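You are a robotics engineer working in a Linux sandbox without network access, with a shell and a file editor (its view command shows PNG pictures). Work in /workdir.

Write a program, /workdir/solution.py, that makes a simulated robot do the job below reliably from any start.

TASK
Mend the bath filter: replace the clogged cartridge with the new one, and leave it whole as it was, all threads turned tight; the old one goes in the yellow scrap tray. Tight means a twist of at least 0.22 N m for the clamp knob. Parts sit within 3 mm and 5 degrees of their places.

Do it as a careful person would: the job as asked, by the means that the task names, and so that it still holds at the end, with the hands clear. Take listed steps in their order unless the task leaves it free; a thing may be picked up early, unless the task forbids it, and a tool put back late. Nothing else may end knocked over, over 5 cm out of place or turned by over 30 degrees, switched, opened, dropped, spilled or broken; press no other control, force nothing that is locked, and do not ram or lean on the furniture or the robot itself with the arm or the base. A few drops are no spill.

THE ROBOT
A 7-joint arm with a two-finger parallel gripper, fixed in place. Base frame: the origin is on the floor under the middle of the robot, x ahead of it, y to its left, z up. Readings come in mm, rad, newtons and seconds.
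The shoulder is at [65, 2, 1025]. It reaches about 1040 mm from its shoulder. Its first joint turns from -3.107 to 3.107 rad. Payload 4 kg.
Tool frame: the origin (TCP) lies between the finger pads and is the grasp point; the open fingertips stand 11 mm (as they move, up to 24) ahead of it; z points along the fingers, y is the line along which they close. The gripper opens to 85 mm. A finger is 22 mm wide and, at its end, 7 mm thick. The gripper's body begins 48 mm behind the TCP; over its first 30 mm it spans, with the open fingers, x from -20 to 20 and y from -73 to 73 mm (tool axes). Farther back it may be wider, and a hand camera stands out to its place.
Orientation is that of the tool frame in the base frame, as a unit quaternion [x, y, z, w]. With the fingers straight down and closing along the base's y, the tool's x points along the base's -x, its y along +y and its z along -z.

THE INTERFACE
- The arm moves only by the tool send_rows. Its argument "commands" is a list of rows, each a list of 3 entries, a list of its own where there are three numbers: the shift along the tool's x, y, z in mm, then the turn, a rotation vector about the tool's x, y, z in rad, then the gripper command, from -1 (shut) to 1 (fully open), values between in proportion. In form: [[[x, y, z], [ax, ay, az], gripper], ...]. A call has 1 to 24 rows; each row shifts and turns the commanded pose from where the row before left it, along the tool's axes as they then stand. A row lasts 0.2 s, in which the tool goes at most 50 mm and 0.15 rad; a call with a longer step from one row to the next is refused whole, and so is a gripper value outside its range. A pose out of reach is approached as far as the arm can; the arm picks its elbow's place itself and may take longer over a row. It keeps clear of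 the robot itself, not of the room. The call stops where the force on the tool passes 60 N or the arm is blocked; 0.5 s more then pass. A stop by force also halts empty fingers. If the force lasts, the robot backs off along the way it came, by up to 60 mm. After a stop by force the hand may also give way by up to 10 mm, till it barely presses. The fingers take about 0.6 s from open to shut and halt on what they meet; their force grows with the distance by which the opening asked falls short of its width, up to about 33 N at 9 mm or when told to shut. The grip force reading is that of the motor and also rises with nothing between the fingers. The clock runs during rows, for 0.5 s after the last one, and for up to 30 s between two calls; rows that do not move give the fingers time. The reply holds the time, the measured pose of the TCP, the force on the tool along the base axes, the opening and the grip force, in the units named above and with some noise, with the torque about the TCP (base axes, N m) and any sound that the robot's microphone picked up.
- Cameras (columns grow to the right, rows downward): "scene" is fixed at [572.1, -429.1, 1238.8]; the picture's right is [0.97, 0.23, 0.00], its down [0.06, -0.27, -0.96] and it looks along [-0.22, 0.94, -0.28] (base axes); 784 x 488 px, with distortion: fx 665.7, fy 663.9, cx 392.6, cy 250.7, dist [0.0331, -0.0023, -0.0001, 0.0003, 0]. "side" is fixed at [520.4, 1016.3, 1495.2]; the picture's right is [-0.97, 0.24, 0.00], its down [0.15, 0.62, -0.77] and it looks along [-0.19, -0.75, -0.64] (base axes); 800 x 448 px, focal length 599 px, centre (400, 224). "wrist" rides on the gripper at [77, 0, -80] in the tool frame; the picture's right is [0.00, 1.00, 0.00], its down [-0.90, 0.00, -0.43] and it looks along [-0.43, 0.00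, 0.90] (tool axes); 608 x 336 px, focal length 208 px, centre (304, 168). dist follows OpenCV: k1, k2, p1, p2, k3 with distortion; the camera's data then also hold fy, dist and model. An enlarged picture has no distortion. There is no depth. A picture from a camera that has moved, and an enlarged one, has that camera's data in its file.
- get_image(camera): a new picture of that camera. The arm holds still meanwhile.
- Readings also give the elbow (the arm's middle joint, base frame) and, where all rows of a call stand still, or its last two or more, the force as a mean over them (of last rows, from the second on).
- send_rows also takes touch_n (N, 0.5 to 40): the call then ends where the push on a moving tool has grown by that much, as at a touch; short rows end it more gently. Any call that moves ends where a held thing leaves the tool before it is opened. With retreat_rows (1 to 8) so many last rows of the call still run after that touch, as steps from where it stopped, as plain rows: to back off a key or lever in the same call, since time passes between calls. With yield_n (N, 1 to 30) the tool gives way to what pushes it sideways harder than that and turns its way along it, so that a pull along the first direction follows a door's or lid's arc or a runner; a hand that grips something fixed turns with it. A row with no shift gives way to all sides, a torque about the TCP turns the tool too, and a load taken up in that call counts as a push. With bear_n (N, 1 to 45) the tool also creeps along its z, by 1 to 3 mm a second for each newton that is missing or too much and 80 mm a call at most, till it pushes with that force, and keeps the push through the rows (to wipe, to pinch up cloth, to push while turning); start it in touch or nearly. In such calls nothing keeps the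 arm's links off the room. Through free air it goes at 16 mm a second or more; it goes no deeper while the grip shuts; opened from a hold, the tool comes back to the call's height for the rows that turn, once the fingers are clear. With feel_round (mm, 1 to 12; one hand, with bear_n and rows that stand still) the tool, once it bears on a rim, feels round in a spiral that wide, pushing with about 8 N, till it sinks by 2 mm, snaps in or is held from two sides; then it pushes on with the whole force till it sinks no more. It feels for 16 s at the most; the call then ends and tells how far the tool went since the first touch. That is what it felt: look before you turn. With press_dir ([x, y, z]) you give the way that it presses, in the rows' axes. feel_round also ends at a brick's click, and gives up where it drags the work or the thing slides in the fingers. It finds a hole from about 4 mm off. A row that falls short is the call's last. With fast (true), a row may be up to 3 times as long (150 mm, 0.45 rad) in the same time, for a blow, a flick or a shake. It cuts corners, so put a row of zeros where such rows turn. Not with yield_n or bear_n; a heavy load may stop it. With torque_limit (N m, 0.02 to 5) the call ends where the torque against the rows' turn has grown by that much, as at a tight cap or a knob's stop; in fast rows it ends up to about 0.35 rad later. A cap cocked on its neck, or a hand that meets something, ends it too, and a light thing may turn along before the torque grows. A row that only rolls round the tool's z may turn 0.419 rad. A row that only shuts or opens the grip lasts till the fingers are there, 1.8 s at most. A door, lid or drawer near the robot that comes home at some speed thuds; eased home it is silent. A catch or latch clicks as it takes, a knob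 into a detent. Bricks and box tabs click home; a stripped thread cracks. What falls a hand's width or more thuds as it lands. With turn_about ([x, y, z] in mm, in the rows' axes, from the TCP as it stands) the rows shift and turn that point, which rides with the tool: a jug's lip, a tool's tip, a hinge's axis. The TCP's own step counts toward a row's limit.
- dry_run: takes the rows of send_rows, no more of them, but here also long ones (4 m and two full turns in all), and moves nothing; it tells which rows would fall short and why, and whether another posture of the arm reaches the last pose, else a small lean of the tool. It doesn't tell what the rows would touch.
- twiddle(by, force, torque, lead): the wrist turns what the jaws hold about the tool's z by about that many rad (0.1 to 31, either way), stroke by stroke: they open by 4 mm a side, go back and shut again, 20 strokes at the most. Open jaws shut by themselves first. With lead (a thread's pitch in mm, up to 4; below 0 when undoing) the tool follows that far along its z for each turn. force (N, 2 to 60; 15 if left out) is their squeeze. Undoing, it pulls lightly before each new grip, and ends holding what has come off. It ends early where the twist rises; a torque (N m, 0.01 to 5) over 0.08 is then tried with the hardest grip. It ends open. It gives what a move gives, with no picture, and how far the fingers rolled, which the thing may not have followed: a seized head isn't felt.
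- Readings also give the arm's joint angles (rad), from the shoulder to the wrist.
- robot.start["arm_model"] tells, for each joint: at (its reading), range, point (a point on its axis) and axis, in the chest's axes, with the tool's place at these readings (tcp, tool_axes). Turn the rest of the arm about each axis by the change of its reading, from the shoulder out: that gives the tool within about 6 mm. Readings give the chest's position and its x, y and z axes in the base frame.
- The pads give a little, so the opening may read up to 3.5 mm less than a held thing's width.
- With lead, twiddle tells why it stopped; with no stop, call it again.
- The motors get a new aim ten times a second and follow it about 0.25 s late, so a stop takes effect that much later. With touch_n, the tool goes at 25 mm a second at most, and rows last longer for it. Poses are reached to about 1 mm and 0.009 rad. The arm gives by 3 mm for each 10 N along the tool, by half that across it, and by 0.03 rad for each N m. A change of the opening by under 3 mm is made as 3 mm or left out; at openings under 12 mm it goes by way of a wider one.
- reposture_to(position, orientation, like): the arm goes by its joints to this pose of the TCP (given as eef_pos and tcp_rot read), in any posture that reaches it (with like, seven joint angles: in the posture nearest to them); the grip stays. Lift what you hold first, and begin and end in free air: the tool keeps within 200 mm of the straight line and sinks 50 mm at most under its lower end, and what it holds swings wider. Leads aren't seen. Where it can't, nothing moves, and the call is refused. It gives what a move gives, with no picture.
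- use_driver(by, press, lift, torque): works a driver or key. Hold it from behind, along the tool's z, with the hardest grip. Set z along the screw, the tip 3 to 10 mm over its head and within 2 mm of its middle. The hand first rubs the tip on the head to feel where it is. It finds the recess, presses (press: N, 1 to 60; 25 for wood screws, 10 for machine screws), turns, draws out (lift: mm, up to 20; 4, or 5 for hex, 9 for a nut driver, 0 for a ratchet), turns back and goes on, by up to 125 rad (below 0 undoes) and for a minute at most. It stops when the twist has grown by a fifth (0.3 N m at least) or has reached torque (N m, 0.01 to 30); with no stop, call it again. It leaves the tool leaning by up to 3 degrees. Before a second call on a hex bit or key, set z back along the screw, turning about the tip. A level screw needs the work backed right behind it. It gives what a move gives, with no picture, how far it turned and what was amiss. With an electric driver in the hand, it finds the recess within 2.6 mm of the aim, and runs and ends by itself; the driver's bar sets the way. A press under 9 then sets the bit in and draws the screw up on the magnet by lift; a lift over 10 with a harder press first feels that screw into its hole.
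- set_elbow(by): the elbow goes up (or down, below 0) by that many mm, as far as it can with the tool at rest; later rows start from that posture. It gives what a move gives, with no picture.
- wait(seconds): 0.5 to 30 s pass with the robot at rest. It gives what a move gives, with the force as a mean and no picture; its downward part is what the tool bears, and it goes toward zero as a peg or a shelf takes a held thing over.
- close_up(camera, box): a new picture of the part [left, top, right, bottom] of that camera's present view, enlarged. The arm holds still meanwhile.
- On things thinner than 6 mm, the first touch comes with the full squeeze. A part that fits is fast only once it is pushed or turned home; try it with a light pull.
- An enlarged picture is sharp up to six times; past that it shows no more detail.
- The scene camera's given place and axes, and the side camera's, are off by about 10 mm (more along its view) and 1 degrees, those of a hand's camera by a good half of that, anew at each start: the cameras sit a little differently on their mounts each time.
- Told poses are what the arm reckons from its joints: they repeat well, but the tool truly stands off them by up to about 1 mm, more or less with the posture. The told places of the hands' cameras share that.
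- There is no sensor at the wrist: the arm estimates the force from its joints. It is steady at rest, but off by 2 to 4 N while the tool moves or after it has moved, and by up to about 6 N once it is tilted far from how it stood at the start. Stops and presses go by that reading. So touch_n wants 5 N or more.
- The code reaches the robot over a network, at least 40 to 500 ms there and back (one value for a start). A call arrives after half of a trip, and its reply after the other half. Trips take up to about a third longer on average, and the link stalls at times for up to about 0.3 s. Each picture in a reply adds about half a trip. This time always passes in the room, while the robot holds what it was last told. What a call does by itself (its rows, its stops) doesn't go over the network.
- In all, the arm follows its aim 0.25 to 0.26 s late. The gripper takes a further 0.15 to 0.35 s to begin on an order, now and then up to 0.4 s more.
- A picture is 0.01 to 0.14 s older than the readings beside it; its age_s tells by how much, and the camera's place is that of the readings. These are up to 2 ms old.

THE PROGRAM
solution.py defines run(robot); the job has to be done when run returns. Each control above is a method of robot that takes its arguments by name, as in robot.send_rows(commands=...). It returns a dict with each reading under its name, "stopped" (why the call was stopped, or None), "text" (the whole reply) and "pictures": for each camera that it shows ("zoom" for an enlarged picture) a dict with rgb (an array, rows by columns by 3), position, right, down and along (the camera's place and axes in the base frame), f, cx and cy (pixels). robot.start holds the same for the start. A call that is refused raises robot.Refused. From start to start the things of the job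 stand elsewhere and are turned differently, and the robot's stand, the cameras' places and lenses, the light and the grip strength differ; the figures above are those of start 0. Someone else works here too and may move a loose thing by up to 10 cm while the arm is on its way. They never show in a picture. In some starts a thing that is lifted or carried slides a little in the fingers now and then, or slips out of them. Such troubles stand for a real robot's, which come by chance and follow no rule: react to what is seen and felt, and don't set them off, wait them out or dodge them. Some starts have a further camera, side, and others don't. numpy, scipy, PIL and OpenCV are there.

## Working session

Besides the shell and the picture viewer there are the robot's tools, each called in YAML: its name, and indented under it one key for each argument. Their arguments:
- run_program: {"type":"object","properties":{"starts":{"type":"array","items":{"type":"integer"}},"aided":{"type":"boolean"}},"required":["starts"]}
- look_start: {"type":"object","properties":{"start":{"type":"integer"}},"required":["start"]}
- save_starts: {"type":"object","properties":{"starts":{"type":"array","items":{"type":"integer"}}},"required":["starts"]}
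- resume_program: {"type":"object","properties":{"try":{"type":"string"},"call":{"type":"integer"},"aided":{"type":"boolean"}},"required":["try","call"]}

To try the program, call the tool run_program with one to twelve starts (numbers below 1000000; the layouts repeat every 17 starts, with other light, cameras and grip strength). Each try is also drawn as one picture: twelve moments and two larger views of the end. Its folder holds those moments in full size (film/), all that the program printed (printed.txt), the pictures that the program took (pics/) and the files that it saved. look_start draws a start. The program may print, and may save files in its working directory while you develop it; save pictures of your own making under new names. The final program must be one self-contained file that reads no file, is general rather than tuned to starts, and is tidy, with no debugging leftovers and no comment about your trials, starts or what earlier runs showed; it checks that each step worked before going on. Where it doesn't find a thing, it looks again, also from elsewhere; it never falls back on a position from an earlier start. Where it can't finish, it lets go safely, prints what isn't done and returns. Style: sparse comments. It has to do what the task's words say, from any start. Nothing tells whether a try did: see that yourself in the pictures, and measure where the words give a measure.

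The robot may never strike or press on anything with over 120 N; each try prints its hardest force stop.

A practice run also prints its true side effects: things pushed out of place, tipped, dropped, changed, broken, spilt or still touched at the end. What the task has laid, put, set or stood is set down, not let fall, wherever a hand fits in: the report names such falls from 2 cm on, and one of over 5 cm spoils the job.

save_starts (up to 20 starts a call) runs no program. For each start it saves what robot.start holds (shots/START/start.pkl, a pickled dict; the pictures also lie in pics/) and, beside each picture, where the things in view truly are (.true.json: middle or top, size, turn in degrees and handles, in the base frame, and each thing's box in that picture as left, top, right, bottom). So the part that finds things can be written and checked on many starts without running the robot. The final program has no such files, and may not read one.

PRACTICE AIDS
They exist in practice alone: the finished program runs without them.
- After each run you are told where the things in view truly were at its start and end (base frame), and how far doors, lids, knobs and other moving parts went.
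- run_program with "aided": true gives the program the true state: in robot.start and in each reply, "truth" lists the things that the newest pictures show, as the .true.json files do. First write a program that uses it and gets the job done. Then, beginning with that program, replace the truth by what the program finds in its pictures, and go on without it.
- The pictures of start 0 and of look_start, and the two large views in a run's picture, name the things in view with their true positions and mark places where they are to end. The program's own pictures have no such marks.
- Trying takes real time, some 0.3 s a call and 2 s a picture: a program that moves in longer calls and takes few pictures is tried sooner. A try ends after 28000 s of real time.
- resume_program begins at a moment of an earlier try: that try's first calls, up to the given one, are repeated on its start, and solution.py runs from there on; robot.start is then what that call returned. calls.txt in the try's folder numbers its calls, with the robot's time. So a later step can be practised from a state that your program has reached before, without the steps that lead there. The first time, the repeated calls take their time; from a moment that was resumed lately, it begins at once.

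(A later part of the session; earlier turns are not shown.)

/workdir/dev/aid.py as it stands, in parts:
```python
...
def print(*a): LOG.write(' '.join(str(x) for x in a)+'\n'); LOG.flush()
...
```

```bash
cd /workdir; cat dev/sm.py dev/fk.py dev/mont.py dev/sumaid.py dev/ortho.py; cat shots/0/pics/*scene*.true.json | head -150
```

```text
import sys, pickle, numpy as np, cv2
from PIL import Image
def mont(ims, labels, cols, w, out='/tmp/m.png'):
    L=[]
    for im,l in zip(ims,labels):
        h=int(im.shape[0]*w/im.shape[1]); im=cv2.resize(np.ascontiguousarray(im),(w,h),interpolation=cv2.INTER_AREA if w<im.shape[1] else cv2.INTER_CUBIC)
        cv2.putText(im,str(l),(3,12),0,0.42,(0,0,0),3);cv2.putText(im,str(l),(3,12),0,0.42,(0,255,255),1); L.append(im)
    H=max(i.shape[0] for i in L)
    L=[np.pad(i,((0,H-i.shape[0]),(0,0),(0,0))) for i in L]
    while len(L)%cols: L.append(L[0]*0)
    Image.fromarray(np.vstack([np.hstack(L[i:i+cols]) for i in range(0,len(L),cols)])).save(out)
if __name__=='__main__':
    S=pickle.load(open(f'runs/{sys.argv[1]}/shots.pkl','rb'))
    idx=list(range(len(S)))[eval('slice('+sys.argv[2]+')')]
    mont([S[i]['cam']['rgb'] for i in idx],[f"{i} {S[i]['tag']}" for i in idx],int(sys.argv[3]),int(sys.argv[4]))
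import pickle, numpy as np
from scipy.spatial.transform import Rotation as Rot
def fk(m, q):
    R=np.eye(3); t=np.zeros(3)
    for a,p,d in zip(m['axis'],m['point'],np.array(q)-m['at']):
        Q=Rot.from_rotvec(np.array(a)/np.linalg.norm(a)*d).as_matrix()
        t=t+R@(p-Q@p); R=R@Q
    return R@m['tcp']+t+[0,0,1024.8], R@np.array(m['tool_axes']).T
if __name__=='__main__':
  for i in (7,0,1,14):
    s=pickle.load(open(f'shots/{i}/start.pkl','rb')); m=s['arm_model']
    q0=np.array(m['at']); q1=np.array([0.57,0.36,0,1.2,0,1.22,0])
    p0=fk(m,q0)[0]; p1=fk(m,q1)[0]
    print(i)
    for u in np.linspace(0,1,6):
        p,R=fk(m,q0+(q1-q0)*u); print('  ',np.round(p), np.round(p-(p0+(p1-p0)*u)), np.round(R[:,2],2))
import sys, numpy as np, cv2
from PIL import Image
out, cols, w = sys.argv[1], int(sys.argv[2]), int(sys.argv[3])
ims=[]
for f in sys.argv[4:]:
    im=np.array(Image.open(f).convert('RGB')); h=int(im.shape[0]*w/im.shape[1])
    im=cv2.resize(im,(w,h),interpolation=cv2.INTER_AREA if w<im.shape[1] else cv2.INTER_CUBIC)
    cv2.putText(im,'/'.join(f.split('/')[-3::2]),(3,12),0,0.4,(0,255,255),1); ims.append(im)
H=max(i.shape[0] for i in ims)
ims=[np.pad(i,((0,H-i.shape[0]),(0,0),(0,0))) for i in ims]
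while len(ims)%cols: ims.append(ims[0]*0)
Image.fromarray(np.vstack([np.hstack(ims[i:i+cols]) for i in range(0,len(ims),cols)])).save(out)
import re,sys,glob
for d in sorted(glob.glob(f'runs/{sys.argv[1]}_*')):
    out=[]; mv=[]
    for l in open(d+'/log.txt'):
        if 'MOVED' in l or 'lost' in l or 'left' in l or 'sound' in l or 'heard' in l: mv.append(l.strip()[-200:])
        m=re.match(r'\s+HELD (.*) \[(.*)\] (\d+) (\S+) \[(.*)\]',l)
        if m:
            x=[float(x) for x in m[5].split()]
            out.append(f"{m[3]}/{x[2]:.0f}")
    print(d,' '.join(out)); 
    for m in mv: print('    ',m)
import pickle, json, numpy as np, cv2
from PIL import Image
def project(c, P):
    d = np.asarray(P, float) - c['position']
    z = d @ c['along']
    return np.stack([c['cx'] + c['f'] * (d @ c['right']) / z, c['cy'] + c['f'] * (d @ c['down']) / z], -1)
u = np.array([1,-1,0])/2**.5; v = np.array([1,1,0])/2**.5
out=[]
for i in range(16):
    s=pickle.load(open(f'shots/{i}/start.pkl','rb'))
    T={t['name']:t for t in json.load(open(f'shots/{i}/pics/000_side.true.json'))['things']}
    k=np.array(T['clamp knob']['centre']); k[2]=760
    U,V=np.meshgrid(np.arange(-600,540,2.5),np.arange(360,-340,-2.5))
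    P=k+U[...,None]*u+V[...,None]*v
    c=s['pictures']['side']; q=project(c,P).astype(np.float32)
    im=cv2.remap(c['rgb'],q[...,0],q[...,1],cv2.INTER_LINEAR)
    r=np.hypot(P[...,0]-65,P[...,1]-2)
    for rr in (650,720): im[abs(r-rr)<1.5]=(255,0,255)
    cv2.putText(im,str(i),(3,14),0,0.5,(0,255,255),1)
    out.append(im)
    print(i,[(n[:6],np.round([(np.array(t.get('centre',t.get('top')))-k)@a for a in (u,v)])) for n,t in T.items() if n[:3] in('new','yel')])
Image.fromarray(np.vstack([np.hstack(out[i:i+4]) for i in range(0,16,4)])).save('/tmp/m.png')
{"time_s": 0.0, "things": [{"name": "new cartridge", "centre": [600.0, 332.0, 810.0], "size": [56.0, 56.0, 100.0], "yaw": 74.0, "tilt": 0, "foot_top_z": [760.0, 860.0], "box": [524, 368, 577, 464]}, {"name": "filter bowl", "centre": [495.0, 453.0, 862.0], "size": [80.0, 80.0, 132.0], "yaw": -45.0, "tilt": 0, "foot_top_z": [796.0, 928.0], "box": [447, 285, 507, 387]}, {"name": "clamp knob", "centre": [495.0, 453.0, 941.0], "size": [42.0, 42.0, 26.0], "yaw": -45.0, "tilt": 0, "foot_top_z": [928.0, 954.0], "box": [463, 266, 495, 290]}, {"name": "clogged cartridge", "centre": [495.0, 453.0, 854.0], "size": [56.0, 56.0, 100.0], "yaw": -45.0, "tilt": 0, "foot_top_z": [804.0, 904.0], "box": [456, 299, 498, 377]}, {"name": "yellow scrap tray", "top": [258.0, 563.0, 764.0], "size": [144.0, 134.0], "yaw": -41.0}]}
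```

```bash
cd /workdir; python dev/sm.py 010_start1 0,30 5 380; cp /tmp/m.png /tmp/m1.png; python dev/sm.py 010_start1 30,60 5 380; cp /tmp/m.png /tmp/m2.png; python dev/mont.py /tmp/m3.png 4 480 $(for i in $(seq 0 15); do echo shots/$i/pics/000_scene.png; done)
```

```text
(no output)
```

View /tmp/m1.png

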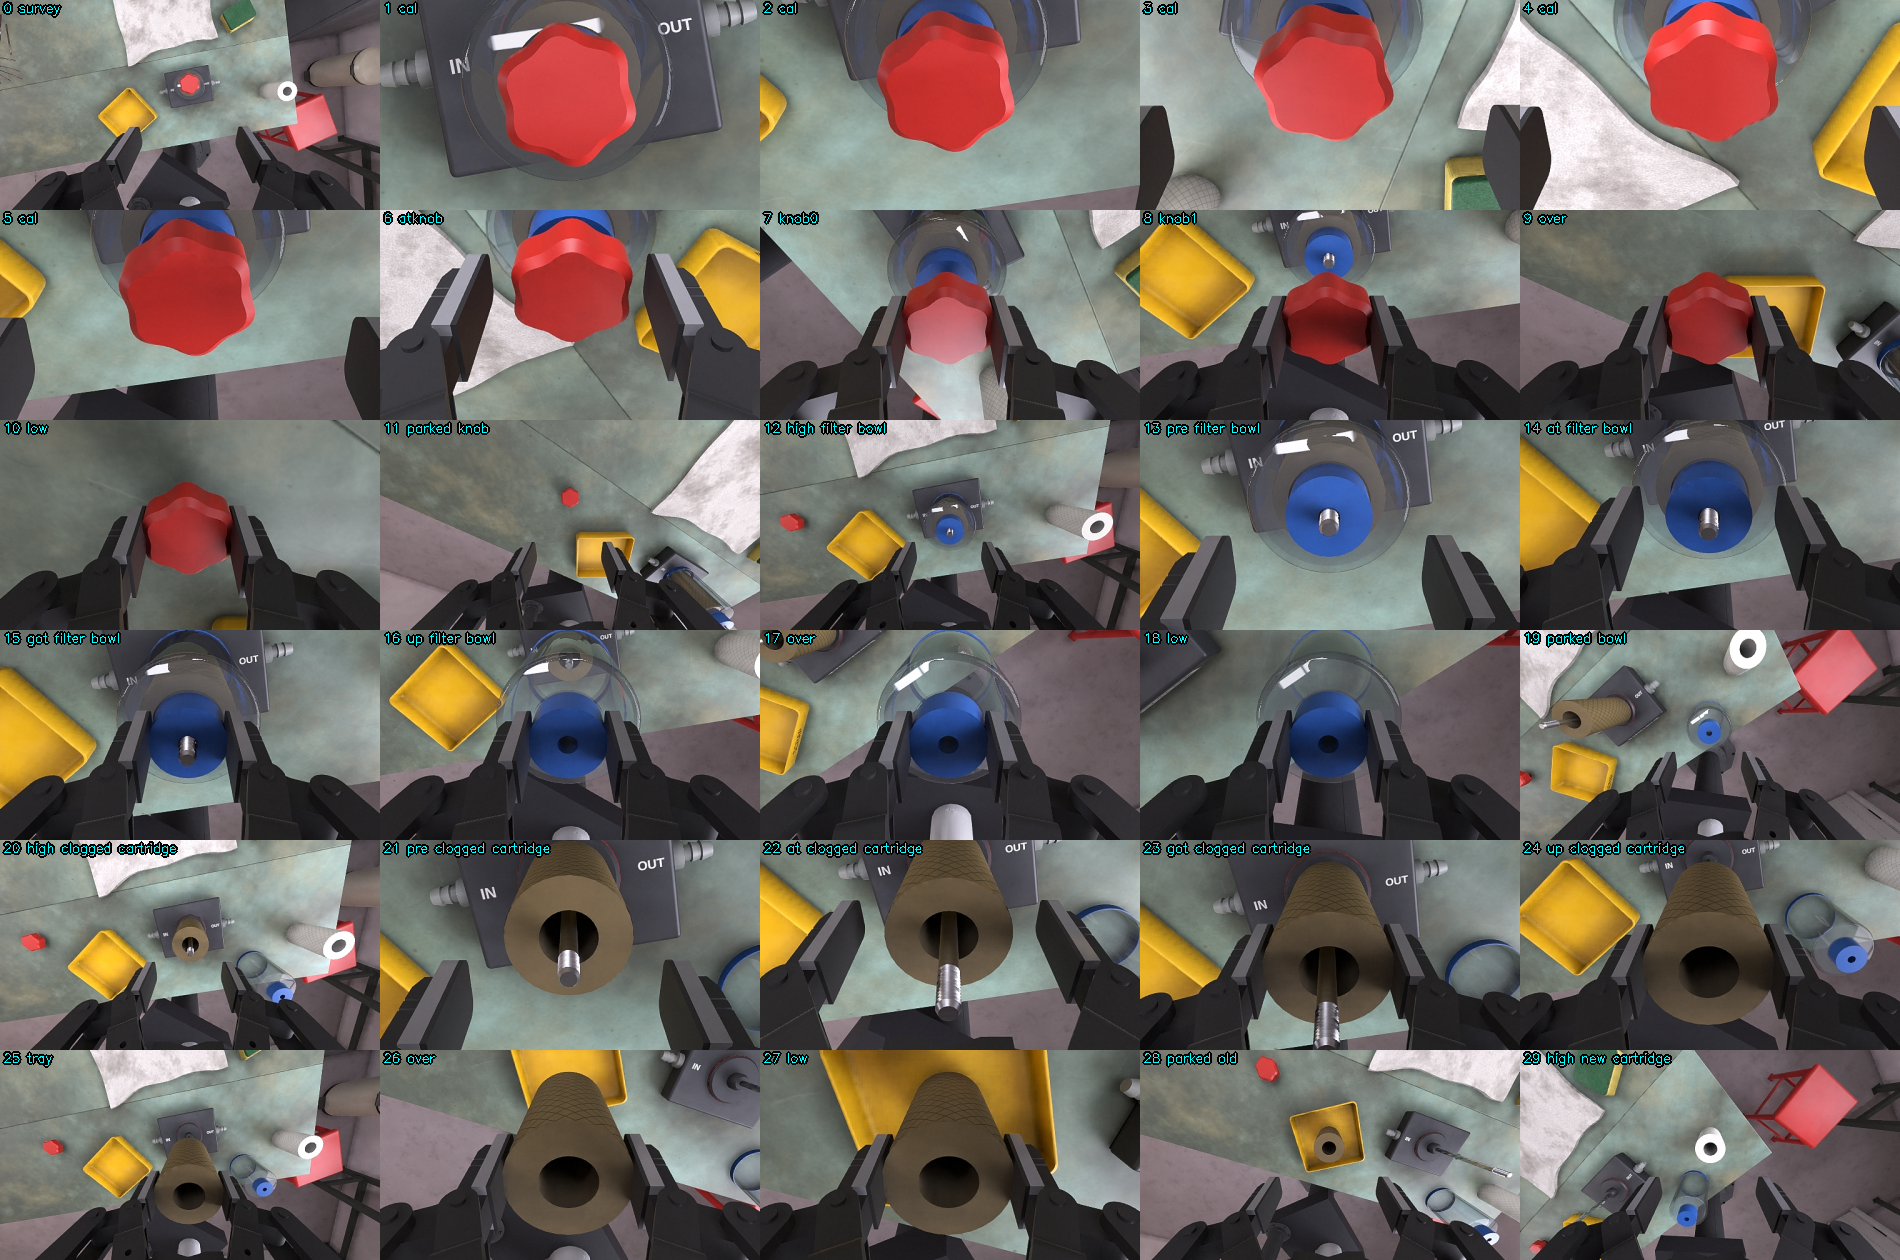

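View /tmp/m2.png

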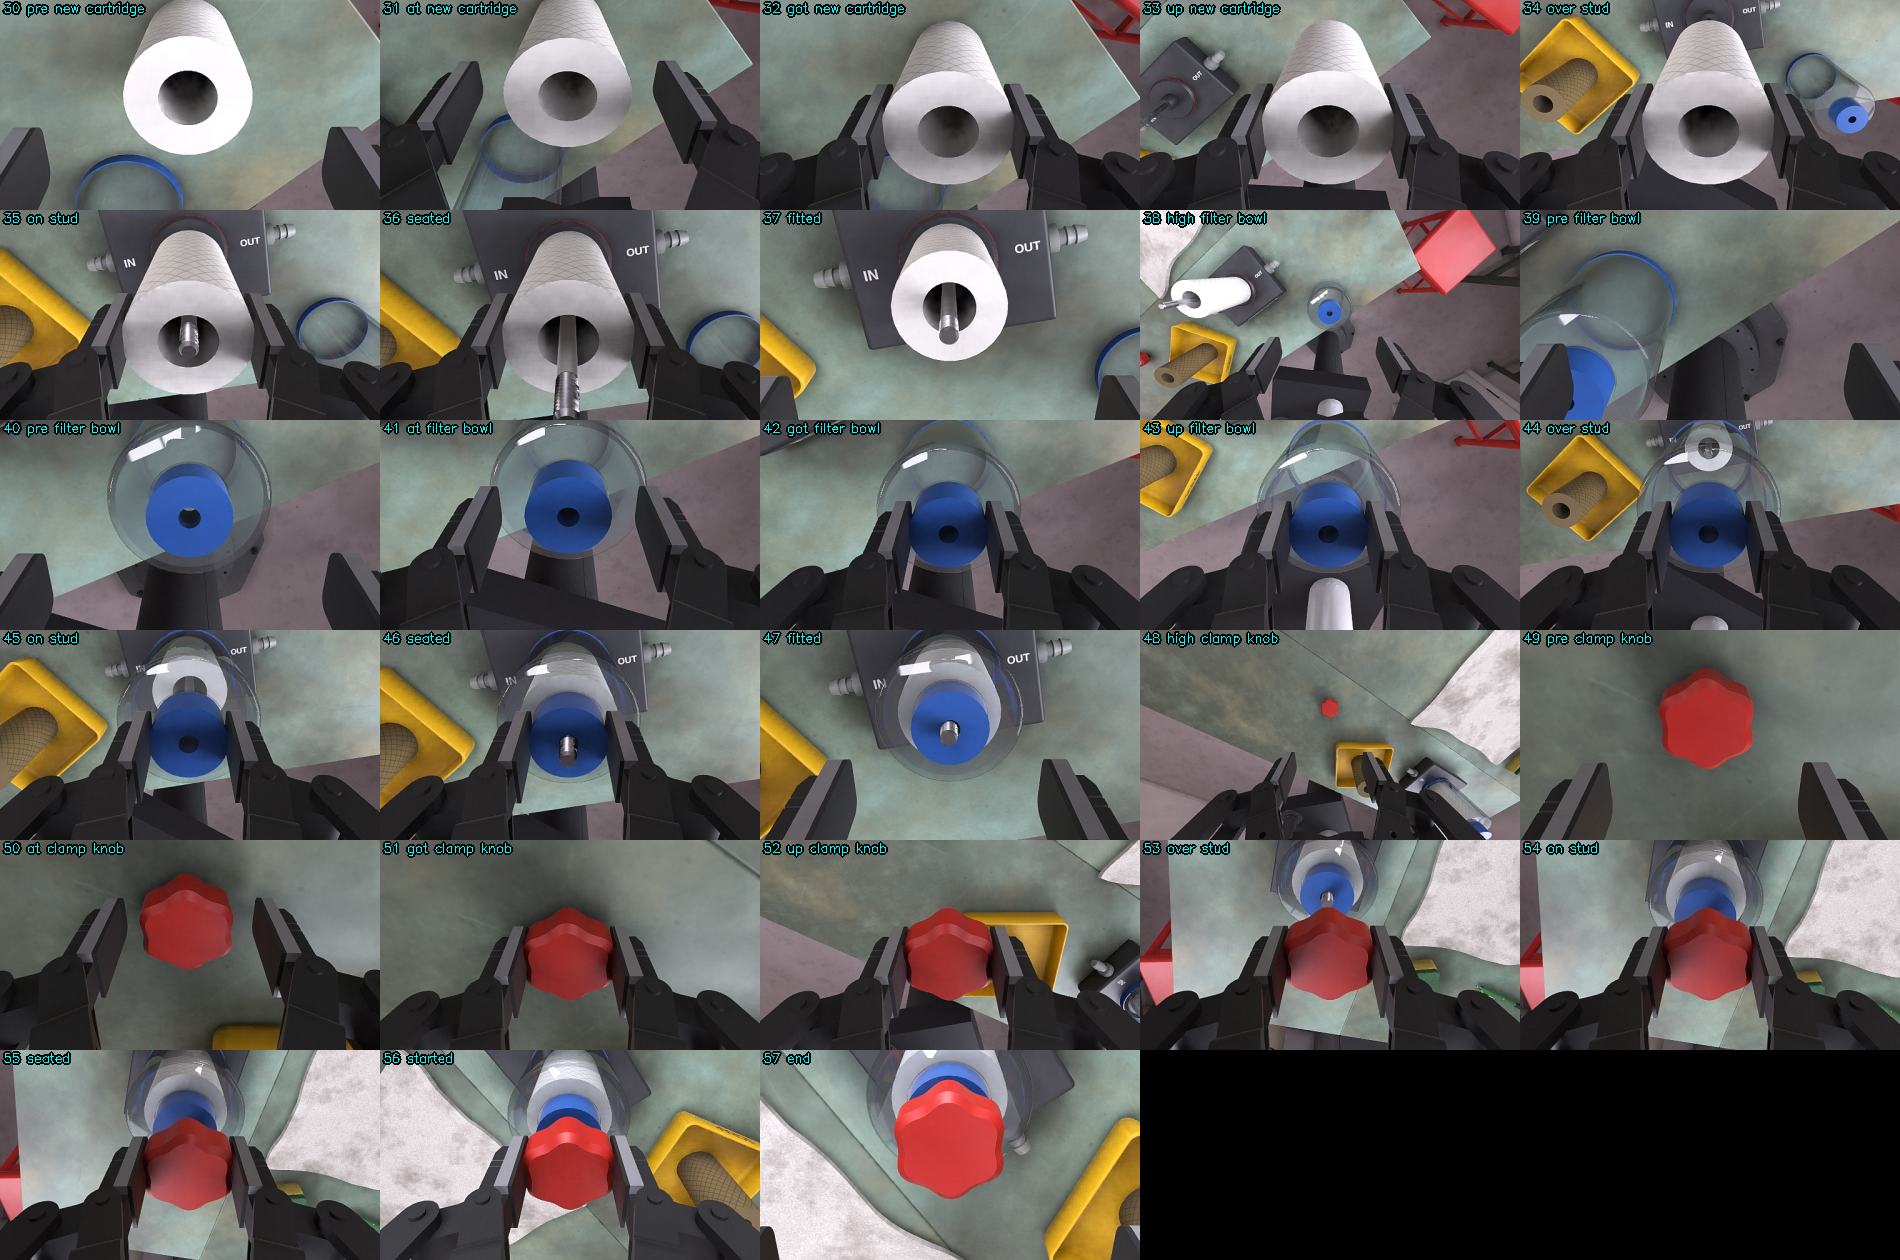

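View /tmp/m3.png

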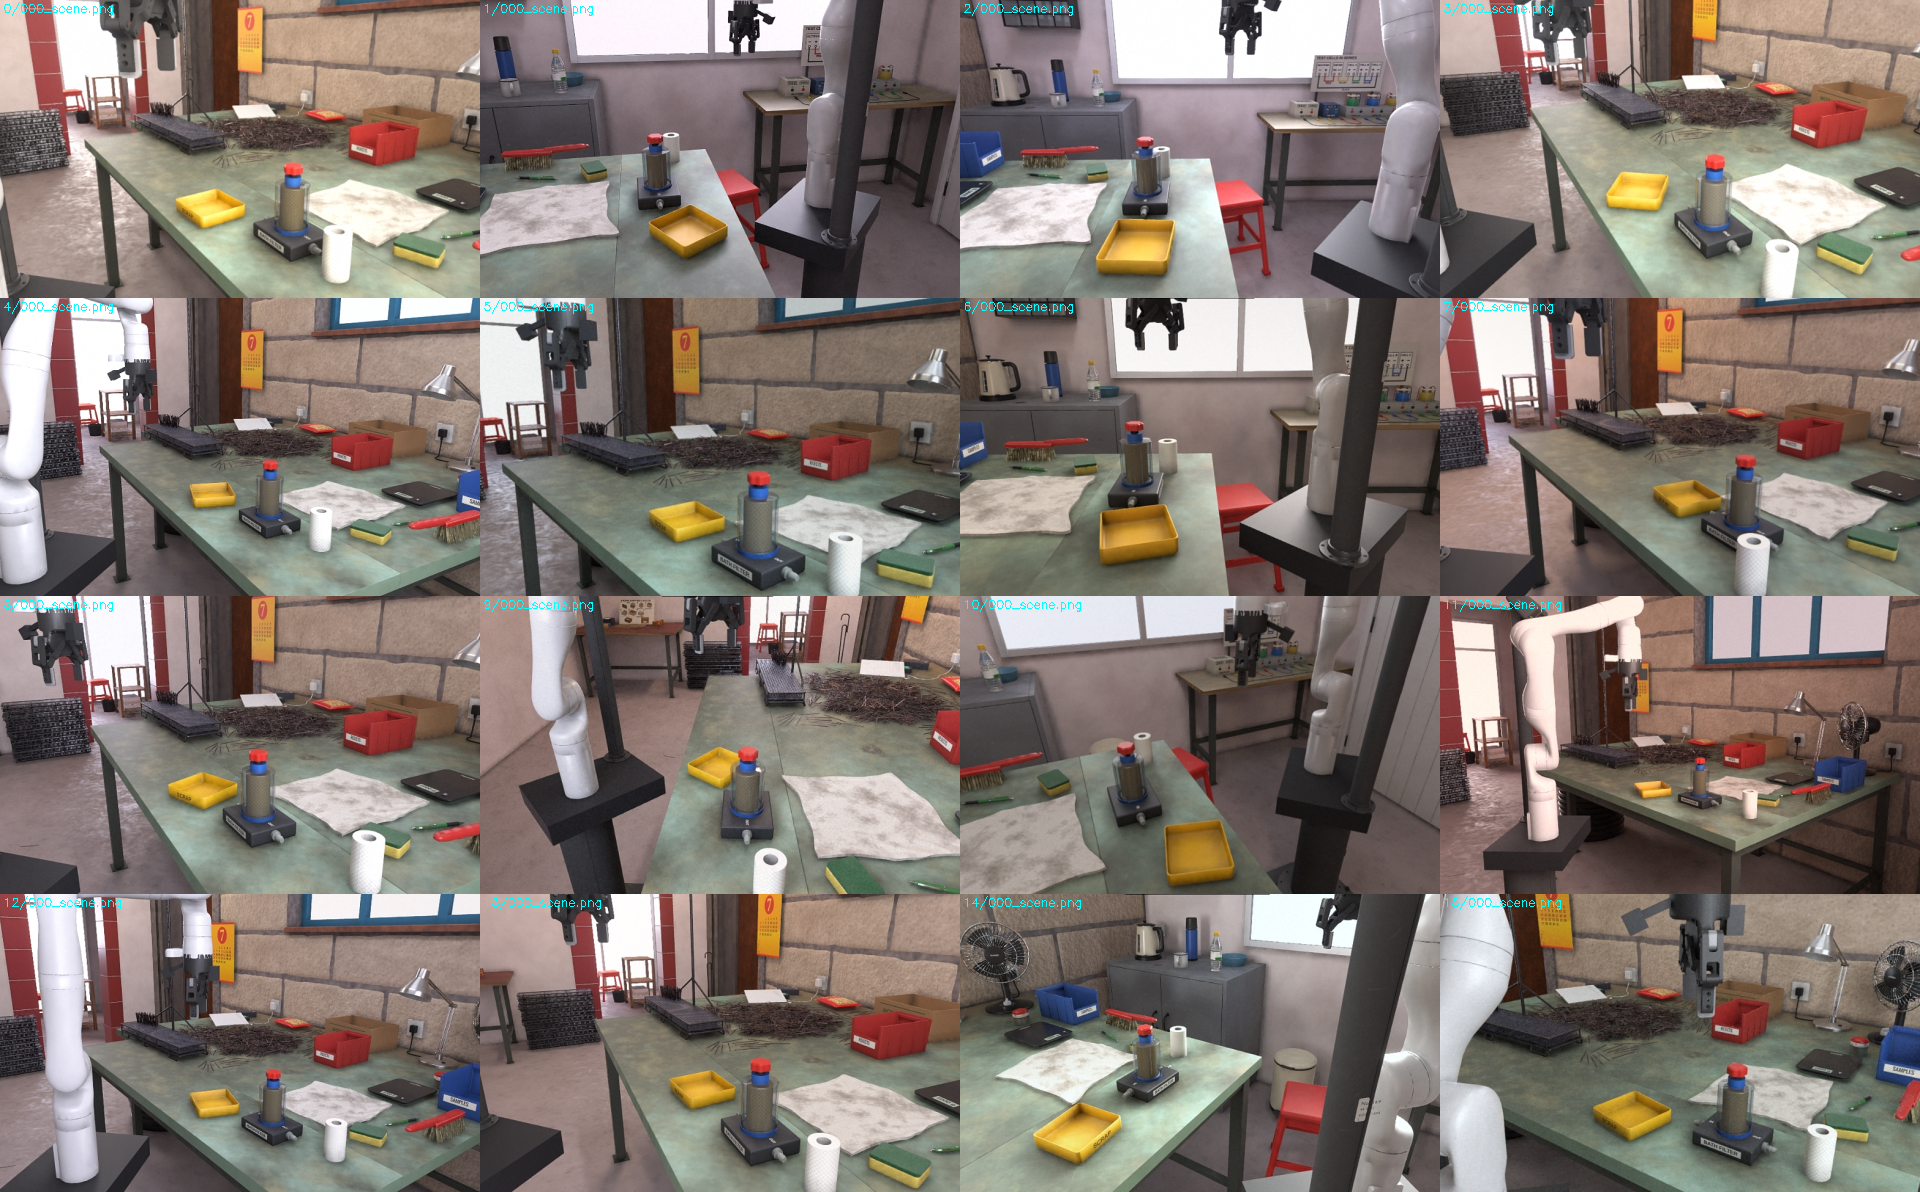

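```bash
cd /workdir; tail -25 runs/009_start0/calls.txt | cut -c1-200; grep -n "twiddle\|start t\|turn t" runs/009_start0/log.txt | cut -c1-330 | sed -n '1,4p;12,30p'
```

```text
180 281.0 s close_up
181 282.8 s send_rows
182 282.9 s close_up
183 284.2 s send_rows
184 286.4 s send_rows
185 286.5 s close_up
186 289.3 s send_rows
187 289.4 s close_up
188 290.5 s send_rows
189 291.3 s send_rows
190 292.2 s send_rows
191 293.0 s send_rows
192 293.1 s close_up
193 294.6 s send_rows
194 294.7 s close_up
195 301.4 s send_rows
196 301.5 s close_up
197 364.1 s twiddle
198 364.2 s get_image
199 426.0 s twiddle
200 426.1 s get_image
201 480.7 s twiddle
202 480.8 s get_image
203 482.4 s send_rows
204 482.6 s close_upgrep: runs/009_start0/log.txt: No such file or directory
```

```bash
cd /workdir; tail -22 runs/009_start0/printed.txt | cut -c1-420; grep "^turn" runs/009_start0/printed.txt | head -4 | cut -c1-300
```

```text
go [ 98. 662. 813.] t 284.2 p [97.8, 662.4, 813.2] F [0.4, -0.6, 0.0] T [0.16, 0.06, 0.02] open 41.6 32.9 j [1.33, 1.12, -0.53, 0.84, 0.5, 1.28, -0.22] {}
go [  98.  662. 1000.] t 286.4 p [98.3, 662.3, 1000.4] F [0.0, -0.1, -0.7] T [0.12, -0.1, 0.17] open 41.6 33.2 j [1.43, 1.04, -0.52, 0.36, 0.45, 1.79, -0.09] {}
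  HELD up clamp knob [99.0, 662.0, 985.0] 1 -117.0 [  0.7  -0.3 -15.4]
go [ 495.  453. 1000.] t 289.3 p [494.6, 453.1, 1000.4] F [0.4, -0.4, 1.2] T [0.18, 0.0, 0.06] open 41.6 32.7 j [0.57, 0.96, -0.86, 0.69, 0.67, 1.68, 1.73] {}
  HELD over stud [496.0, 452.0, 984.0] 0 -43.0 [  1.4  -1.1 -16.4]
go [495. 453. 975.] t 290.5 p [495.2, 452.6, 974.8] F [0.3, -0.7, 2.6] T [0.23, 0.01, 0.23] open 41.6 32.4 j [0.55, 0.96, -0.86, 0.76, 0.67, 1.61, 1.71] {}
go [494.8 453.4 975.2] t 291.3 p [494.8, 453.2, 975.2] F [0.2, -1.1, 1.7] T [0.3, 0.01, 0.22] open 41.6 32.6 j [0.54, 0.96, -0.86, 0.77, 0.67, 1.6, 1.71] {}
go [495.  453.2 975. ] t 292.2 p [494.9, 453.0, 975.0] F [0.2, -1.1, 1.8] T [0.3, 0.02, 0.21] open 41.6 32.7 j [0.54, 0.96, -0.86, 0.77, 0.67, 1.6, 1.71] {}
go [495.1 453.2 975. ] t 293.0 p [495.1, 453.0, 974.9] F [0.5, -1.0, 1.2] T [0.2, -0.05, 0.18] open 41.6 33.1 j [0.55, 0.96, -0.85, 0.76, 0.67, 1.61, 1.71] {}
  HELD on stud [496.0, 452.0, 959.0] 0 -43.0 [  0.9  -1.  -15.9]
go [495. 453. 955.] t 294.6 p [494.1, 453.7, 964.3] F [-2.5, 1.6, 2.9] T [0.11, -0.01, 0.22] open 41.6 32.4 j [0.54, 0.97, -0.85, 0.79, 0.67, 1.59, 1.7] {'stopped': "stopped in row 1: the force on the tool changed by as much as was asked; the commanded pose now lies on the row's line, as far along as the tool got", 'stopped in row 1': "the force on the tool changed by as much as was asked; the commanded pose now lies
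  HELD seated [495.0, 453.0, 948.0] 0 -43.0 [  0.9  -0.7 -16.3]
start t 301.4 p [494.7, 453.2, 963.1] F [-2.2, -0.9, 6.2] T [0.22, 0.03, 0.17] open 41.6 32.4 j [0.79, 0.84, -0.03, 0.83, 0.02, 1.47, -2.0] {}
  HELD started [495.0, 453.0, 948.0] 0 88.0 [  0.3  -0.2 -15.1]
twiddle t 364.1 p [495.3, 454.1, 961.2] F [0.2, -0.9, 1.6] T [0.07, -0.11, 0.13] open 61.6 0.1 j [0.94, 0.86, 0.35, 0.84, -0.26, 1.48, -2.75] {'fingers rolled': 13.439, 'strokes': 5}
{'name': 'clamp knob', 'centre': [495.0, 453.0, 945.0], 'size': [42.0, 42.0, 26.0], 'yaw': 38.0, 'tilt': 0, 'foot_top_z': [932.0, 958.0]}
twiddle t 426.0 p [494.2, 453.6, 960.2] F [0.1, -0.1, 1.1] T [0.13, 0.1, 0.03] open 61.6 0.0 j [0.95, 0.86, 0.4, 0.84, -0.3, 1.48, -2.74] {'fingers rolled': 12.566, 'strokes': 5}
{'name': 'clamp knob', 'centre': [495.0, 453.0, 943.0], 'size': [42.0, 42.0, 26.0], 'yaw': 39.0, 'tilt': 0, 'foot_top_z': [930.0, 956.0]}
twiddle t 480.7 p [494.6, 453.7, 957.8] F [0.0, -0.5, 2.4] T [0.18, -0.12, -0.02] open 62.0 0.0 j [0.8, 0.85, -0.02, 0.84, 0.02, 1.46, -0.75] {'stopped': 'the twist at the wrist rose to the torque asked for', 'fingers rolled': 7.854, 'strokes': 5}
{'name': 'clamp knob', 'centre': [495.0, 453.0, 941.0], 'size': [42.0, 42.0, 26.0], 'yaw': -72.0, 'tilt': 0, 'foot_top_z': [928.0, 954.0]}
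go [ 494.6  453.7 1027.8] t 482.4 p [493.9, 453.3, 1027.8] F [0.1, -0.5, 2.3] T [0.18, 0.06, 0.06] open 84.8 0.1 j [0.8, 0.84, -0.01, 0.62, 0.02, 1.67, -0.74] {}
{'name': 'clamp knob', 'centre': [495.0, 453.0, 941.0], 'size': [42.0, 42.0, 26.0], 'yaw': -72.0, 'tilt': 0, 'foot_top_z': [928.0, 954.0]}
turn t 35.3 p [493.5, 453.7, 959.0] F [-1.8, 1.5, 3.3] T [0.21, 0.08, -0.03] open 42.0 32.5 j [0.51, 0.99, -0.94, 0.82, 0.74, 1.58, 1.74] {}
turn t 44.9 p [493.4, 453.8, 960.3] F [-2.0, 1.3, 1.8] T [0.13, 0.08, 0.09] open 42.0 32.6 j [0.52, 0.98, -0.92, 0.82, 0.72, 1.58, 1.75] {}
turn t 54.4 p [493.5, 453.8, 960.3] F [-2.5, 0.7, 2.7] T [0.2, 0.15, 0.12] open 42.0 32.8 j [0.52, 0.98, -0.91, 0.82, 0.72, 1.58, 1.76] {}
turn t 63.7 p [493.4, 453.7, 961.3] F [-4.1, 0.7, 2.7] T [0.35, -0.02, 0.21] open 42.0 32.5 j [0.52, 0.98, -0.91, 0.82, 0.71, 1.58, 1.75] {}
```

```bash
cd /workdir; cat > solution.py <<'EOF'
import numpy as np
Z=[0,0,0]
def run(robot):
    def show(tag,l,extra=''):
        print(tag, l['eef_pos'], 'F',l['force'], 'T',l['wrist_torque'], l['opening'], l['gripper_force'], 'j7',l['joint angles'][6], l['stopped'], {k:v for k,v in l.items() if 'sound' in k or 'heard' in k or 'mean' in k}, extra)
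    def yaw():
        r=robot.get_image(camera='wrist')
        return [(t['yaw'],t['centre']) for t in r['truth'] if t['name']=='clamp knob']
    op=54/42.5-1
    l=robot.wait(seconds=0.5); show('start',l,yaw())
    j7=l['joint angles'][6]
    n=int(np.ceil(abs(1.5-j7)/0.3))
    l=robot.send_rows(commands=[[Z,[0,0,-(1.5-j7)/n*(-1)],op]]*n) if False else l
    for i in range(8):
        l=robot.send_rows(commands=[[Z,Z,op]]+[[Z,[0,0,-np.pi/8],op]]*4 if i==0 else [[Z,Z,op]]+[[Z,[0,0,-np.pi/8],op]]*8); show('back',l)
        l=robot.send_rows(commands=[[Z,Z,-1]]*2); show('shut',l)
        l=robot.send_rows(commands=[[[0,0,0.078],[0,0,np.pi/8],-1]]*8, torque_limit=0.1); show('turn',l,yaw())
        if l['stopped']: break
    print(l['text'])
    for k in range(40):
        l=robot.send_rows(commands=[[Z,[0,0,0.05],-1],[Z,Z,-1],[Z,Z,-1],[Z,Z,-1]]); show('step',l,yaw())
EOF
```

```text
(no output)
```

resume_program:
  try: "009_start0"
  call: 200
  aided: true

```text
start 0: the program ran to its end; ended at 499 s after 86 calls; force stops 0; side effects: bf knob is still touched; picture: runs/013_start0/film.png
truly, at the start (base frame, mm): new cartridge middle [600.0, 332.0, 810.0], turned 74.0 degrees; filter bowl middle [495.0, 453.0, 862.0], turned -45.0 degrees; clamp knob middle [495.0, 453.0, 941.0], turned -45.0 degrees; clogged cartridge middle [495.0, 453.0, 854.0], turned -45.0 degrees; yellow scrap tray top [258.0, 563.0, 764.0], turned -41.0 degrees
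truly, at the end (base frame, mm): new cartridge middle [496.0, 452.0, 854.0], turned 90.0 degrees; filter bowl middle [495.0, 452.0, 862.0], turned -45.0 degrees; clamp knob middle [495.0, 452.0, 942.0], turned -82.0 degrees; clogged cartridge middle [259.0, 562.0, 814.0], turned -20.0 degrees; yellow scrap tray top [259.0, 563.0, 764.0], turned -41.0 degrees; filter base middle [495.0, 452.0, 850.0], turned -45.0 degrees; yellow scrap tray middle [259.0, 563.0, 777.0], turned -41.0 degrees; sponge middle [778.0, 453.0, 776.0]; stained cotton rag middle [677.0, 697.0, 763.0], its own corners [[432.0, 668.0, 767.0], [690.0, 468.0, 764.0], [900.0, 718.0, 765.0], [642.0, 918.0, 763.0]], 100% lying open
j7 -2.878 None {'mean force': [1.89, 0.0, 1.2]} [(-41.0, [495.0, 452.0, 942.0])]
step [494.4, 453.7, 959.0] F [1.0, 0.1, 2.4] T [0.16, 0.26, 0.09] 41.2 32.4 j7 -2.927 None {'mean force': [0.78, 0.2, 2.55]} [(-43.0, [495.0, 452.0, 942.0])]
step [494.5, 453.8, 959.0] F [1.3, -0.2, 2.1] T [0.3, 0.46, 0.09] 41.2 32.3 j7 -2.967 None {'mean force': [1.22, -0.16, 2.05]} [(-46.0, [495.0, 452.0, 942.0])]
step [494.4, 453.7, 959.0] F [1.5, -0.1, 2.1] T [0.14, 0.3, -0.02] 41.2 32.6 j7 -3.014 None {'mean force': [1.46, -0.17, 2.18]} [(-49.0, [495.0, 452.0, 942.0])]
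step [494.4, 453.8, 959.0] F [1.1, 0.3, 1.8] T [0.11, 0.36, 0.07] 41.2 31.9 j7 -3.063 None {'mean force': [1.27, 0.58, 1.67]} [(-52.0, [495.0, 452.0, 942.0])]
step [494.4, 453.8, 959.0] F [-0.1, -0.2, 2.1] T [0.46, 0.19, 0.16] 41.2 32.5 j7 -3.056 None {'mean force': [-0.22, -0.3, 2.07]} [(-54.0, [495.0, 452.0, 942.0])]
step [494.4, 453.8, 958.9] F [1.0, -0.6, 1.7] T [0.25, 0.33, 0.11] 41.2 32.1 j7 -3.063 None {'mean force': [0.85, -0.69, 1.72]} [(-57.0, [495.0, 452.0, 942.0])]
step [494.4, 453.8, 958.9] F [-0.3, -0.7, 1.4] T [0.25, 0.2, 0.06] 41.2 31.6 j7 -3.058 None {'mean force': [-0.01, -0.76, 1.58]} [(-60.0, [495.0, 452.0, 942.0])]
step [494.4, 453.8, 958.8] F [0.9, -0.8, 1.6] T [0.4, 0.25, 0.14] 41.2 31.7 j7 -3.058 None {'mean force': [1.05, -0.72, 1.6]} [(-63.0, [495.0, 452.0, 942.0])]
step [494.4, 453.8, 958.8] F [0.9, -0.9, 1.2] T [0.43, 0.34, 0.04] 41.2 31.9 j7 -3.053 None {'mean force': [0.99, -0.84, 1.04]} [(-65.0, [495.0, 452.0, 942.0])]
step [494.4, 453.8, 958.8] F [-0.1, -1.1, 0.9] T [0.36, 0.19, 0.17] 41.2 31.7 j7 -3.056 None {'mean force': [-0.36, -1.21, 0.92]} [(-68.0, [495.0, 452.0, 942.0])]
step [494.6, 453.6, 958.6] F [0.4, -0.4, 0.9] T [0.22, 0.28, 0.13] 41.2 31.6 j7 -3.056 None {'mean force': [0.63, -0.3, 0.77]} [(-71.0, [495.0, 452.0, 942.0])]
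step [494.6, 453.5, 958.6] F [-0.5, -1.8, 0.9] T [0.5, 0.17, 0.04] 41.2 31.5 j7 -3.056 None {'mean force': [-0.48, -1.81, 0.83]} [(-73.0, [495.0, 452.0, 942.0])]
step [494.5, 453.5, 958.5] F [-0.5, -1.9, -1.4] T [0.47, 0.25, 0.11] 41.2 31.6 j7 -3.054 None {'mean force': [-0.49, -1.74, -0.91]} [(-76.0, [495.0, 452.0, 942.0])]
step [494.6, 453.5, 958.5] F [-0.7, -1.9, 0.2] T [0.52, -0.07, 0.26] 41.2 31.8 j7 -3.058 None {'mean force': [-1.12, -1.92, 0.27]} [(-79.0, [495.0, 452.0, 942.0])]
step [494.6, 453.4, 958.4] F [0.3, -1.3, -0.8] T [0.45, 0.24, 0.04] 41.2 32.1 j7 -3.053 None {'mean force': [0.03, -1.35, 0.85]} [(-82.0, [495.0, 452.0, 942.0])]
```

```bash
cd /workdir; cut -c1-220 runs/013_start0/printed.txt | head -48
```

```text
start [494.4, 453.5, 959.9] F [-0.1, -0.3, 1.1] T [0.15, 0.05, 0.02] 61.6 0.0 j7 -2.737 None {'mean force': [-0.09, -0.25, 1.15]} [(39.0, [495.0, 453.0, 943.0])]
back [494.8, 454.1, 959.3] F [-0.1, 0.3, 1.3] T [0.06, 0.07, -0.05] 54.4 0.1 j7 -1.597 None {} 
shut [494.5, 453.7, 959.5] F [0.4, 0.0, 1.9] T [0.09, 0.11, 0.05] 41.6 32.4 j7 -1.597 None {'mean force': [-0.08, -0.07, 1.76]} 
turn [494.5, 453.7, 959.4] F [0.1, 0.7, 0.2] T [0.0, -0.1, 0.09] 41.6 32.3 j7 -1.726 stopped in row 2: the torque grew by the amount asked; the commanded pose is now the measured one {} [(29.0, [495.0, 453.0, 942.0])]
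time: 432.9
eef_pos: [494.5, 453.7, 959.4]
tcp_rot: [0.943, -0.334, 0.002, 0.003]
force: [0.1, 0.7, 0.2]
wrist_torque: [0.0, -0.1, 0.09]
opening: 41.6
gripper_force: 32.3
joint angles: [0.59, 0.929, -0.653, 0.806, 0.513, 1.531, -1.726]
elbow: [342.0, 181.0, 1280.0]
joints allow a turn about the tool's z of: [1.571, -4.887]
chest position: [-0.0, 0.1, 1024.7]
chest axes: [[1.0, 0.0, 0.0], [0.0, 1.0, 0.0], [0.0, 0.0, 1.0]]
stopped in row 2: the torque grew by the amount asked; the commanded pose is now the measured one
step [494.5, 453.8, 959.4] F [-0.1, 0.4, 0.9] T [0.01, 0.06, 0.21] 41.6 32.6 j7 -1.766 None {'mean force': [-0.09, 0.3, 1.03]} [(27.0, [495.0, 453.0, 942.0])]
step [494.6, 453.8, 959.4] F [-0.5, -1.7, 0.3] T [0.34, -0.06, 0.05] 41.6 32.7 j7 -1.813 None {'mean force': [-0.47, -1.77, 0.38]} [(24.0, [495.0, 453.0, 942.0])]
step [494.5, 453.8, 959.4] F [-0.2, 0.3, 1.2] T [0.04, -0.11, 0.2] 41.6 33.0 j7 -1.862 None {'mean force': [-0.16, 0.21, 1.32]} [(21.0, [495.0, 453.0, 942.0])]
step [494.5, 453.8, 959.3] F [1.9, 1.9, 1.8] T [-0.27, 0.23, 0.15] 41.6 32.5 j7 -1.902 None {'mean force': [1.9, 1.76, 1.69]} [(18.0, [495.0, 453.0, 942.0])]
step [494.5, 453.8, 959.3] F [0.8, 0.3, 2.3] T [0.09, 0.17, 0.14] 41.6 32.8 j7 -1.948 None {'mean force': [1.02, 0.58, 1.88]} [(15.0, [495.0, 453.0, 942.0])]
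step [494.5, 453.8, 959.3] F [2.2, 2.1, 2.1] T [-0.2, 0.25, 0.04] 41.6 32.1 j7 -1.997 None {'mean force': [2.22, 2.04, 2.07]} [(13.0, [495.0, 453.0, 942.0])]
step [494.5, 453.8, 959.3] F [0.6, 0.2, 1.1] T [0.05, -0.02, 0.08] 41.6 32.0 j7 -2.046 None {'mean force': [0.85, 0.69, 1.02]} [(10.0, [495.0, 453.0, 942.0])]
step [494.5, 453.8, 959.3] F [1.9, 1.1, 1.1] T [0.04, 0.27, 0.03] 41.6 32.3 j7 -2.089 None {'mean force': [1.97, 0.99, 1.33]} [(7.0, [495.0, 453.0, 942.0])]
step [494.5, 453.8, 959.2] F [1.0, -0.1, 2.3] T [0.23, 0.22, 0.18] 41.6 32.9 j7 -2.138 None {'mean force': [1.03, -0.09, 1.99]} [(4.0, [495.0, 453.0, 942.0])]
step [494.5, 453.9, 959.2] F [0.8, 0.8, 1.8] T [0.19, 0.14, -0.01] 41.6 32.8 j7 -2.182 None {'mean force': [0.76, 0.87, 1.8]} [(1.0, [495.0, 453.0, 942.0])]
step [494.4, 453.8, 959.2] F [1.8, 1.0, 1.7] T [0.01, 0.19, 0.07] 41.6 32.4 j7 -2.231 None {'mean force': [2.06, 1.13, 1.87]} [(-2.0, [495.0, 453.0, 942.0])]
step [494.4, 453.8, 959.2] F [1.2, 1.7, 1.7] T [-0.06, 0.18, 0.18] 41.6 32.1 j7 -2.276 None {'mean force': [1.03, 1.13, 1.84]} [(-5.0, [495.0, 453.0, 942.0])]
step [494.4, 453.9, 959.2] F [1.0, 1.1, 1.3] T [0.01, 0.15, 0.14] 41.6 32.2 j7 -2.32 None {'mean force': [1.09, 1.08, 1.49]} [(-7.0, [495.0, 452.0, 942.0])]
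step [494.4, 453.9, 959.2] F [1.7, 1.4, 1.8] T [0.03, 0.35, 0.06] 41.6 32.7 j7 -2.365 None {'mean force': [1.71, 1.53, 1.59]} [(-10.0, [495.0, 452.0, 942.0])]
step [494.5, 453.9, 959.2] F [2.4, 1.6, 1.5] T [0.01, 0.38, 0.12] 41.6 31.9 j7 -2.409 None {'mean force': [2.19, 1.64, 1.62]} [(-13.0, [495.0, 452.0, 942.0])]
step [494.5, 453.8, 959.2] F [2.0, 1.5, 0.7] T [0.0, 0.3, 0.2] 41.6 32.5 j7 -2.454 None {'mean force': [1.93, 1.65, 0.7]} [(-15.0, [495.0, 452.0, 942.0])]
step [494.5, 453.8, 959.2] F [2.3, 1.3, 1.3] T [-0.03, 0.21, 0.08] 41.2 32.4 j7 -2.515 None {'mean force': [2.29, 1.14, 1.58]} [(-19.0, [495.0, 452.0, 942.0])]
step [494.5, 453.8, 959.2] F [1.6, 1.4, 1.3] T [0.05, 0.2, 0.13] 41.2 32.6 j7 -2.559 None {'mean force': [1.67, 1.34, 1.36]} [(-21.0, [495.0, 452.0, 942.0])]
step [494.6, 453.8, 959.2] F [2.0, 1.0, 1.3] T [0.09, 0.36, 0.14] 41.2 33.1 j7 -2.604 None {'mean force': [1.98, 1.04, 1.26]} [(-24.0, [495.0, 452.0, 942.0])]
step [494.6, 453.8, 959.2] F [2.3, 1.0, 1.8] T [0.11, 0.42, 0.11] 41.2 32.5 j7 -2.649 None {'mean force': [2.18, 1.04, 1.62]} [(-27.0, [495.0, 452.0, 942.0])]
step [494.5, 453.8, 959.1] F [0.8, 0.5, 1.0] T [0.09, 0.15, 0.17] 41.2 32.0 j7 -2.695 None {'mean force': [1.02, 0.65, 0.79]} [(-30.0, [495.0, 452.0, 942.0])]
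step [494.5, 453.8, 959.1] F [1.6, 1.6, 1.0] T [-0.11, 0.27, 0.02] 41.2 32.4 j7 -2.74 None {'mean force': [1.41, 1.44, 1.34]} [(-32.0, [495.0, 452.0, 942.0])]
step [494.5, 453.8, 959.1] F [1.4, 1.6, 2.1] T [-0.15, 0.21, 0.21] 41.2 32.5 j7 -2.784 None {'mean force': [1.21, 1.53, 2.28]} [(-35.0, [495.0, 452.0, 942.0])]
step [494.5, 453.8, 959.1] F [2.0, 1.3, 1.9] T [0.1, 0.31, 0.09] 41.2 32.2 j7 -2.829 None {'mean force': [2.01, 1.2, 1.87]} [(-38.0, [495.0, 452.0, 942.0])]
step [494.5, 453.8, 959.1] F [2.1, 0.0, 0.9] T [0.37, 0.39, 0.11] 41.2 32.6 j7 -2.878 None {'mean force': [1.89, 0.0, 1.2]} [(-41.0, [495.0, 452.0, 942.0])]
step [494.4, 453.7, 959.0] F [1.0, 0.1, 2.4] T [0.16, 0.26, 0.09] 41.2 32.4 j7 -2.927 None {'mean force': [0.78, 0.2, 2.55]} [(-43.0, [495.0, 452.0, 942.0])]
step [494.5, 453.8, 959.0] F [1.3, -0.2, 2.1] T [0.3, 0.46, 0.09] 41.2 32.3 j7 -2.967 None {'mean force': [1.22, -0.16, 2.05]} [(-46.0, [495.0, 452.0, 942.0])]
step [494.4, 453.7, 959.0] F [1.5, -0.1, 2.1] T [0.14, 0.3, -0.02] 41.2 32.6 j7 -3.014 None {'mean force': [1.46, -0.17, 2.18]} [(-49.0, [495.0, 452.0, 942.0])]
step [494.4, 453.8, 959.0] F [1.1, 0.3, 1.8] T [0.11, 0.36, 0.07] 41.2 31.9 j7 -3.063 None {'mean force': [1.27, 0.58, 1.67]} [(-52.0, [495.0, 452.0, 942.0])]
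step [494.4, 453.8, 959.0] F [-0.1, -0.2, 2.1] T [0.46, 0.19, 0.16] 41.2 32.5 j7 -3.056 None {'mean force': [-0.22, -0.3, 2.07]} [(-54.0, [495.0, 452.0, 942.0])]
step [494.4, 453.8, 958.9] F [1.0, -0.6, 1.7] T [0.25, 0.33, 0.11] 41.2 32.1 j7 -3.063 None {'mean force': [0.85, -0.69, 1.72]} [(-57.0, [495.0, 452.0, 942.0])]
```

```bash
cd /workdir; cat > solution.py <<'EOF'
import numpy as np
Z=[0,0,0]
def run(robot):
    def show(tag,l,extra=''):
        print(tag, l['eef_pos'], 'F',l['force'], l['opening'], 'j7',l['joint angles'][6], l['stopped'], {k:v for k,v in l.items() if 'sound' in k or 'heard' in k}, extra)
    def yaw():
        r=robot.get_image(camera='wrist')
        return [(t['yaw'],t['centre'][2]) for t in r['truth'] if t['name']=='clamp knob']
    def tq(n=8):
        t=[robot.wait(seconds=0.5)['wrist_torque'][2] for _ in range(n)]
        return round(float(np.mean(t)),2), round(float(np.std(t)),2)
    op=54/42.5-1
    l=robot.send_rows(commands=[[Z,Z,op]]+[[Z,[0,0,-np.pi/8],op]]*10)
    for i,a in enumerate([3.14,3.14,0.7]):
        l=robot.send_rows(commands=[[Z,Z,-1]]+[[[0,0,a/8*0.2],[0,0,a/8],-1]]*8); show('turn',l,yaw())
        l=robot.send_rows(commands=[[Z,Z,op]]+[[Z,[0,0,-a/8],op]]*8)
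    l=robot.send_rows(commands=[[Z,Z,-1]]*2); show('shut',l,[yaw(),tq()])
    for k in range(30):
        l=robot.send_rows(commands=[[Z,[0,0,0.09],-1],[Z,Z,-1]]); show('step',l,[yaw(),tq()])
EOF
```

```text
(no output)
```

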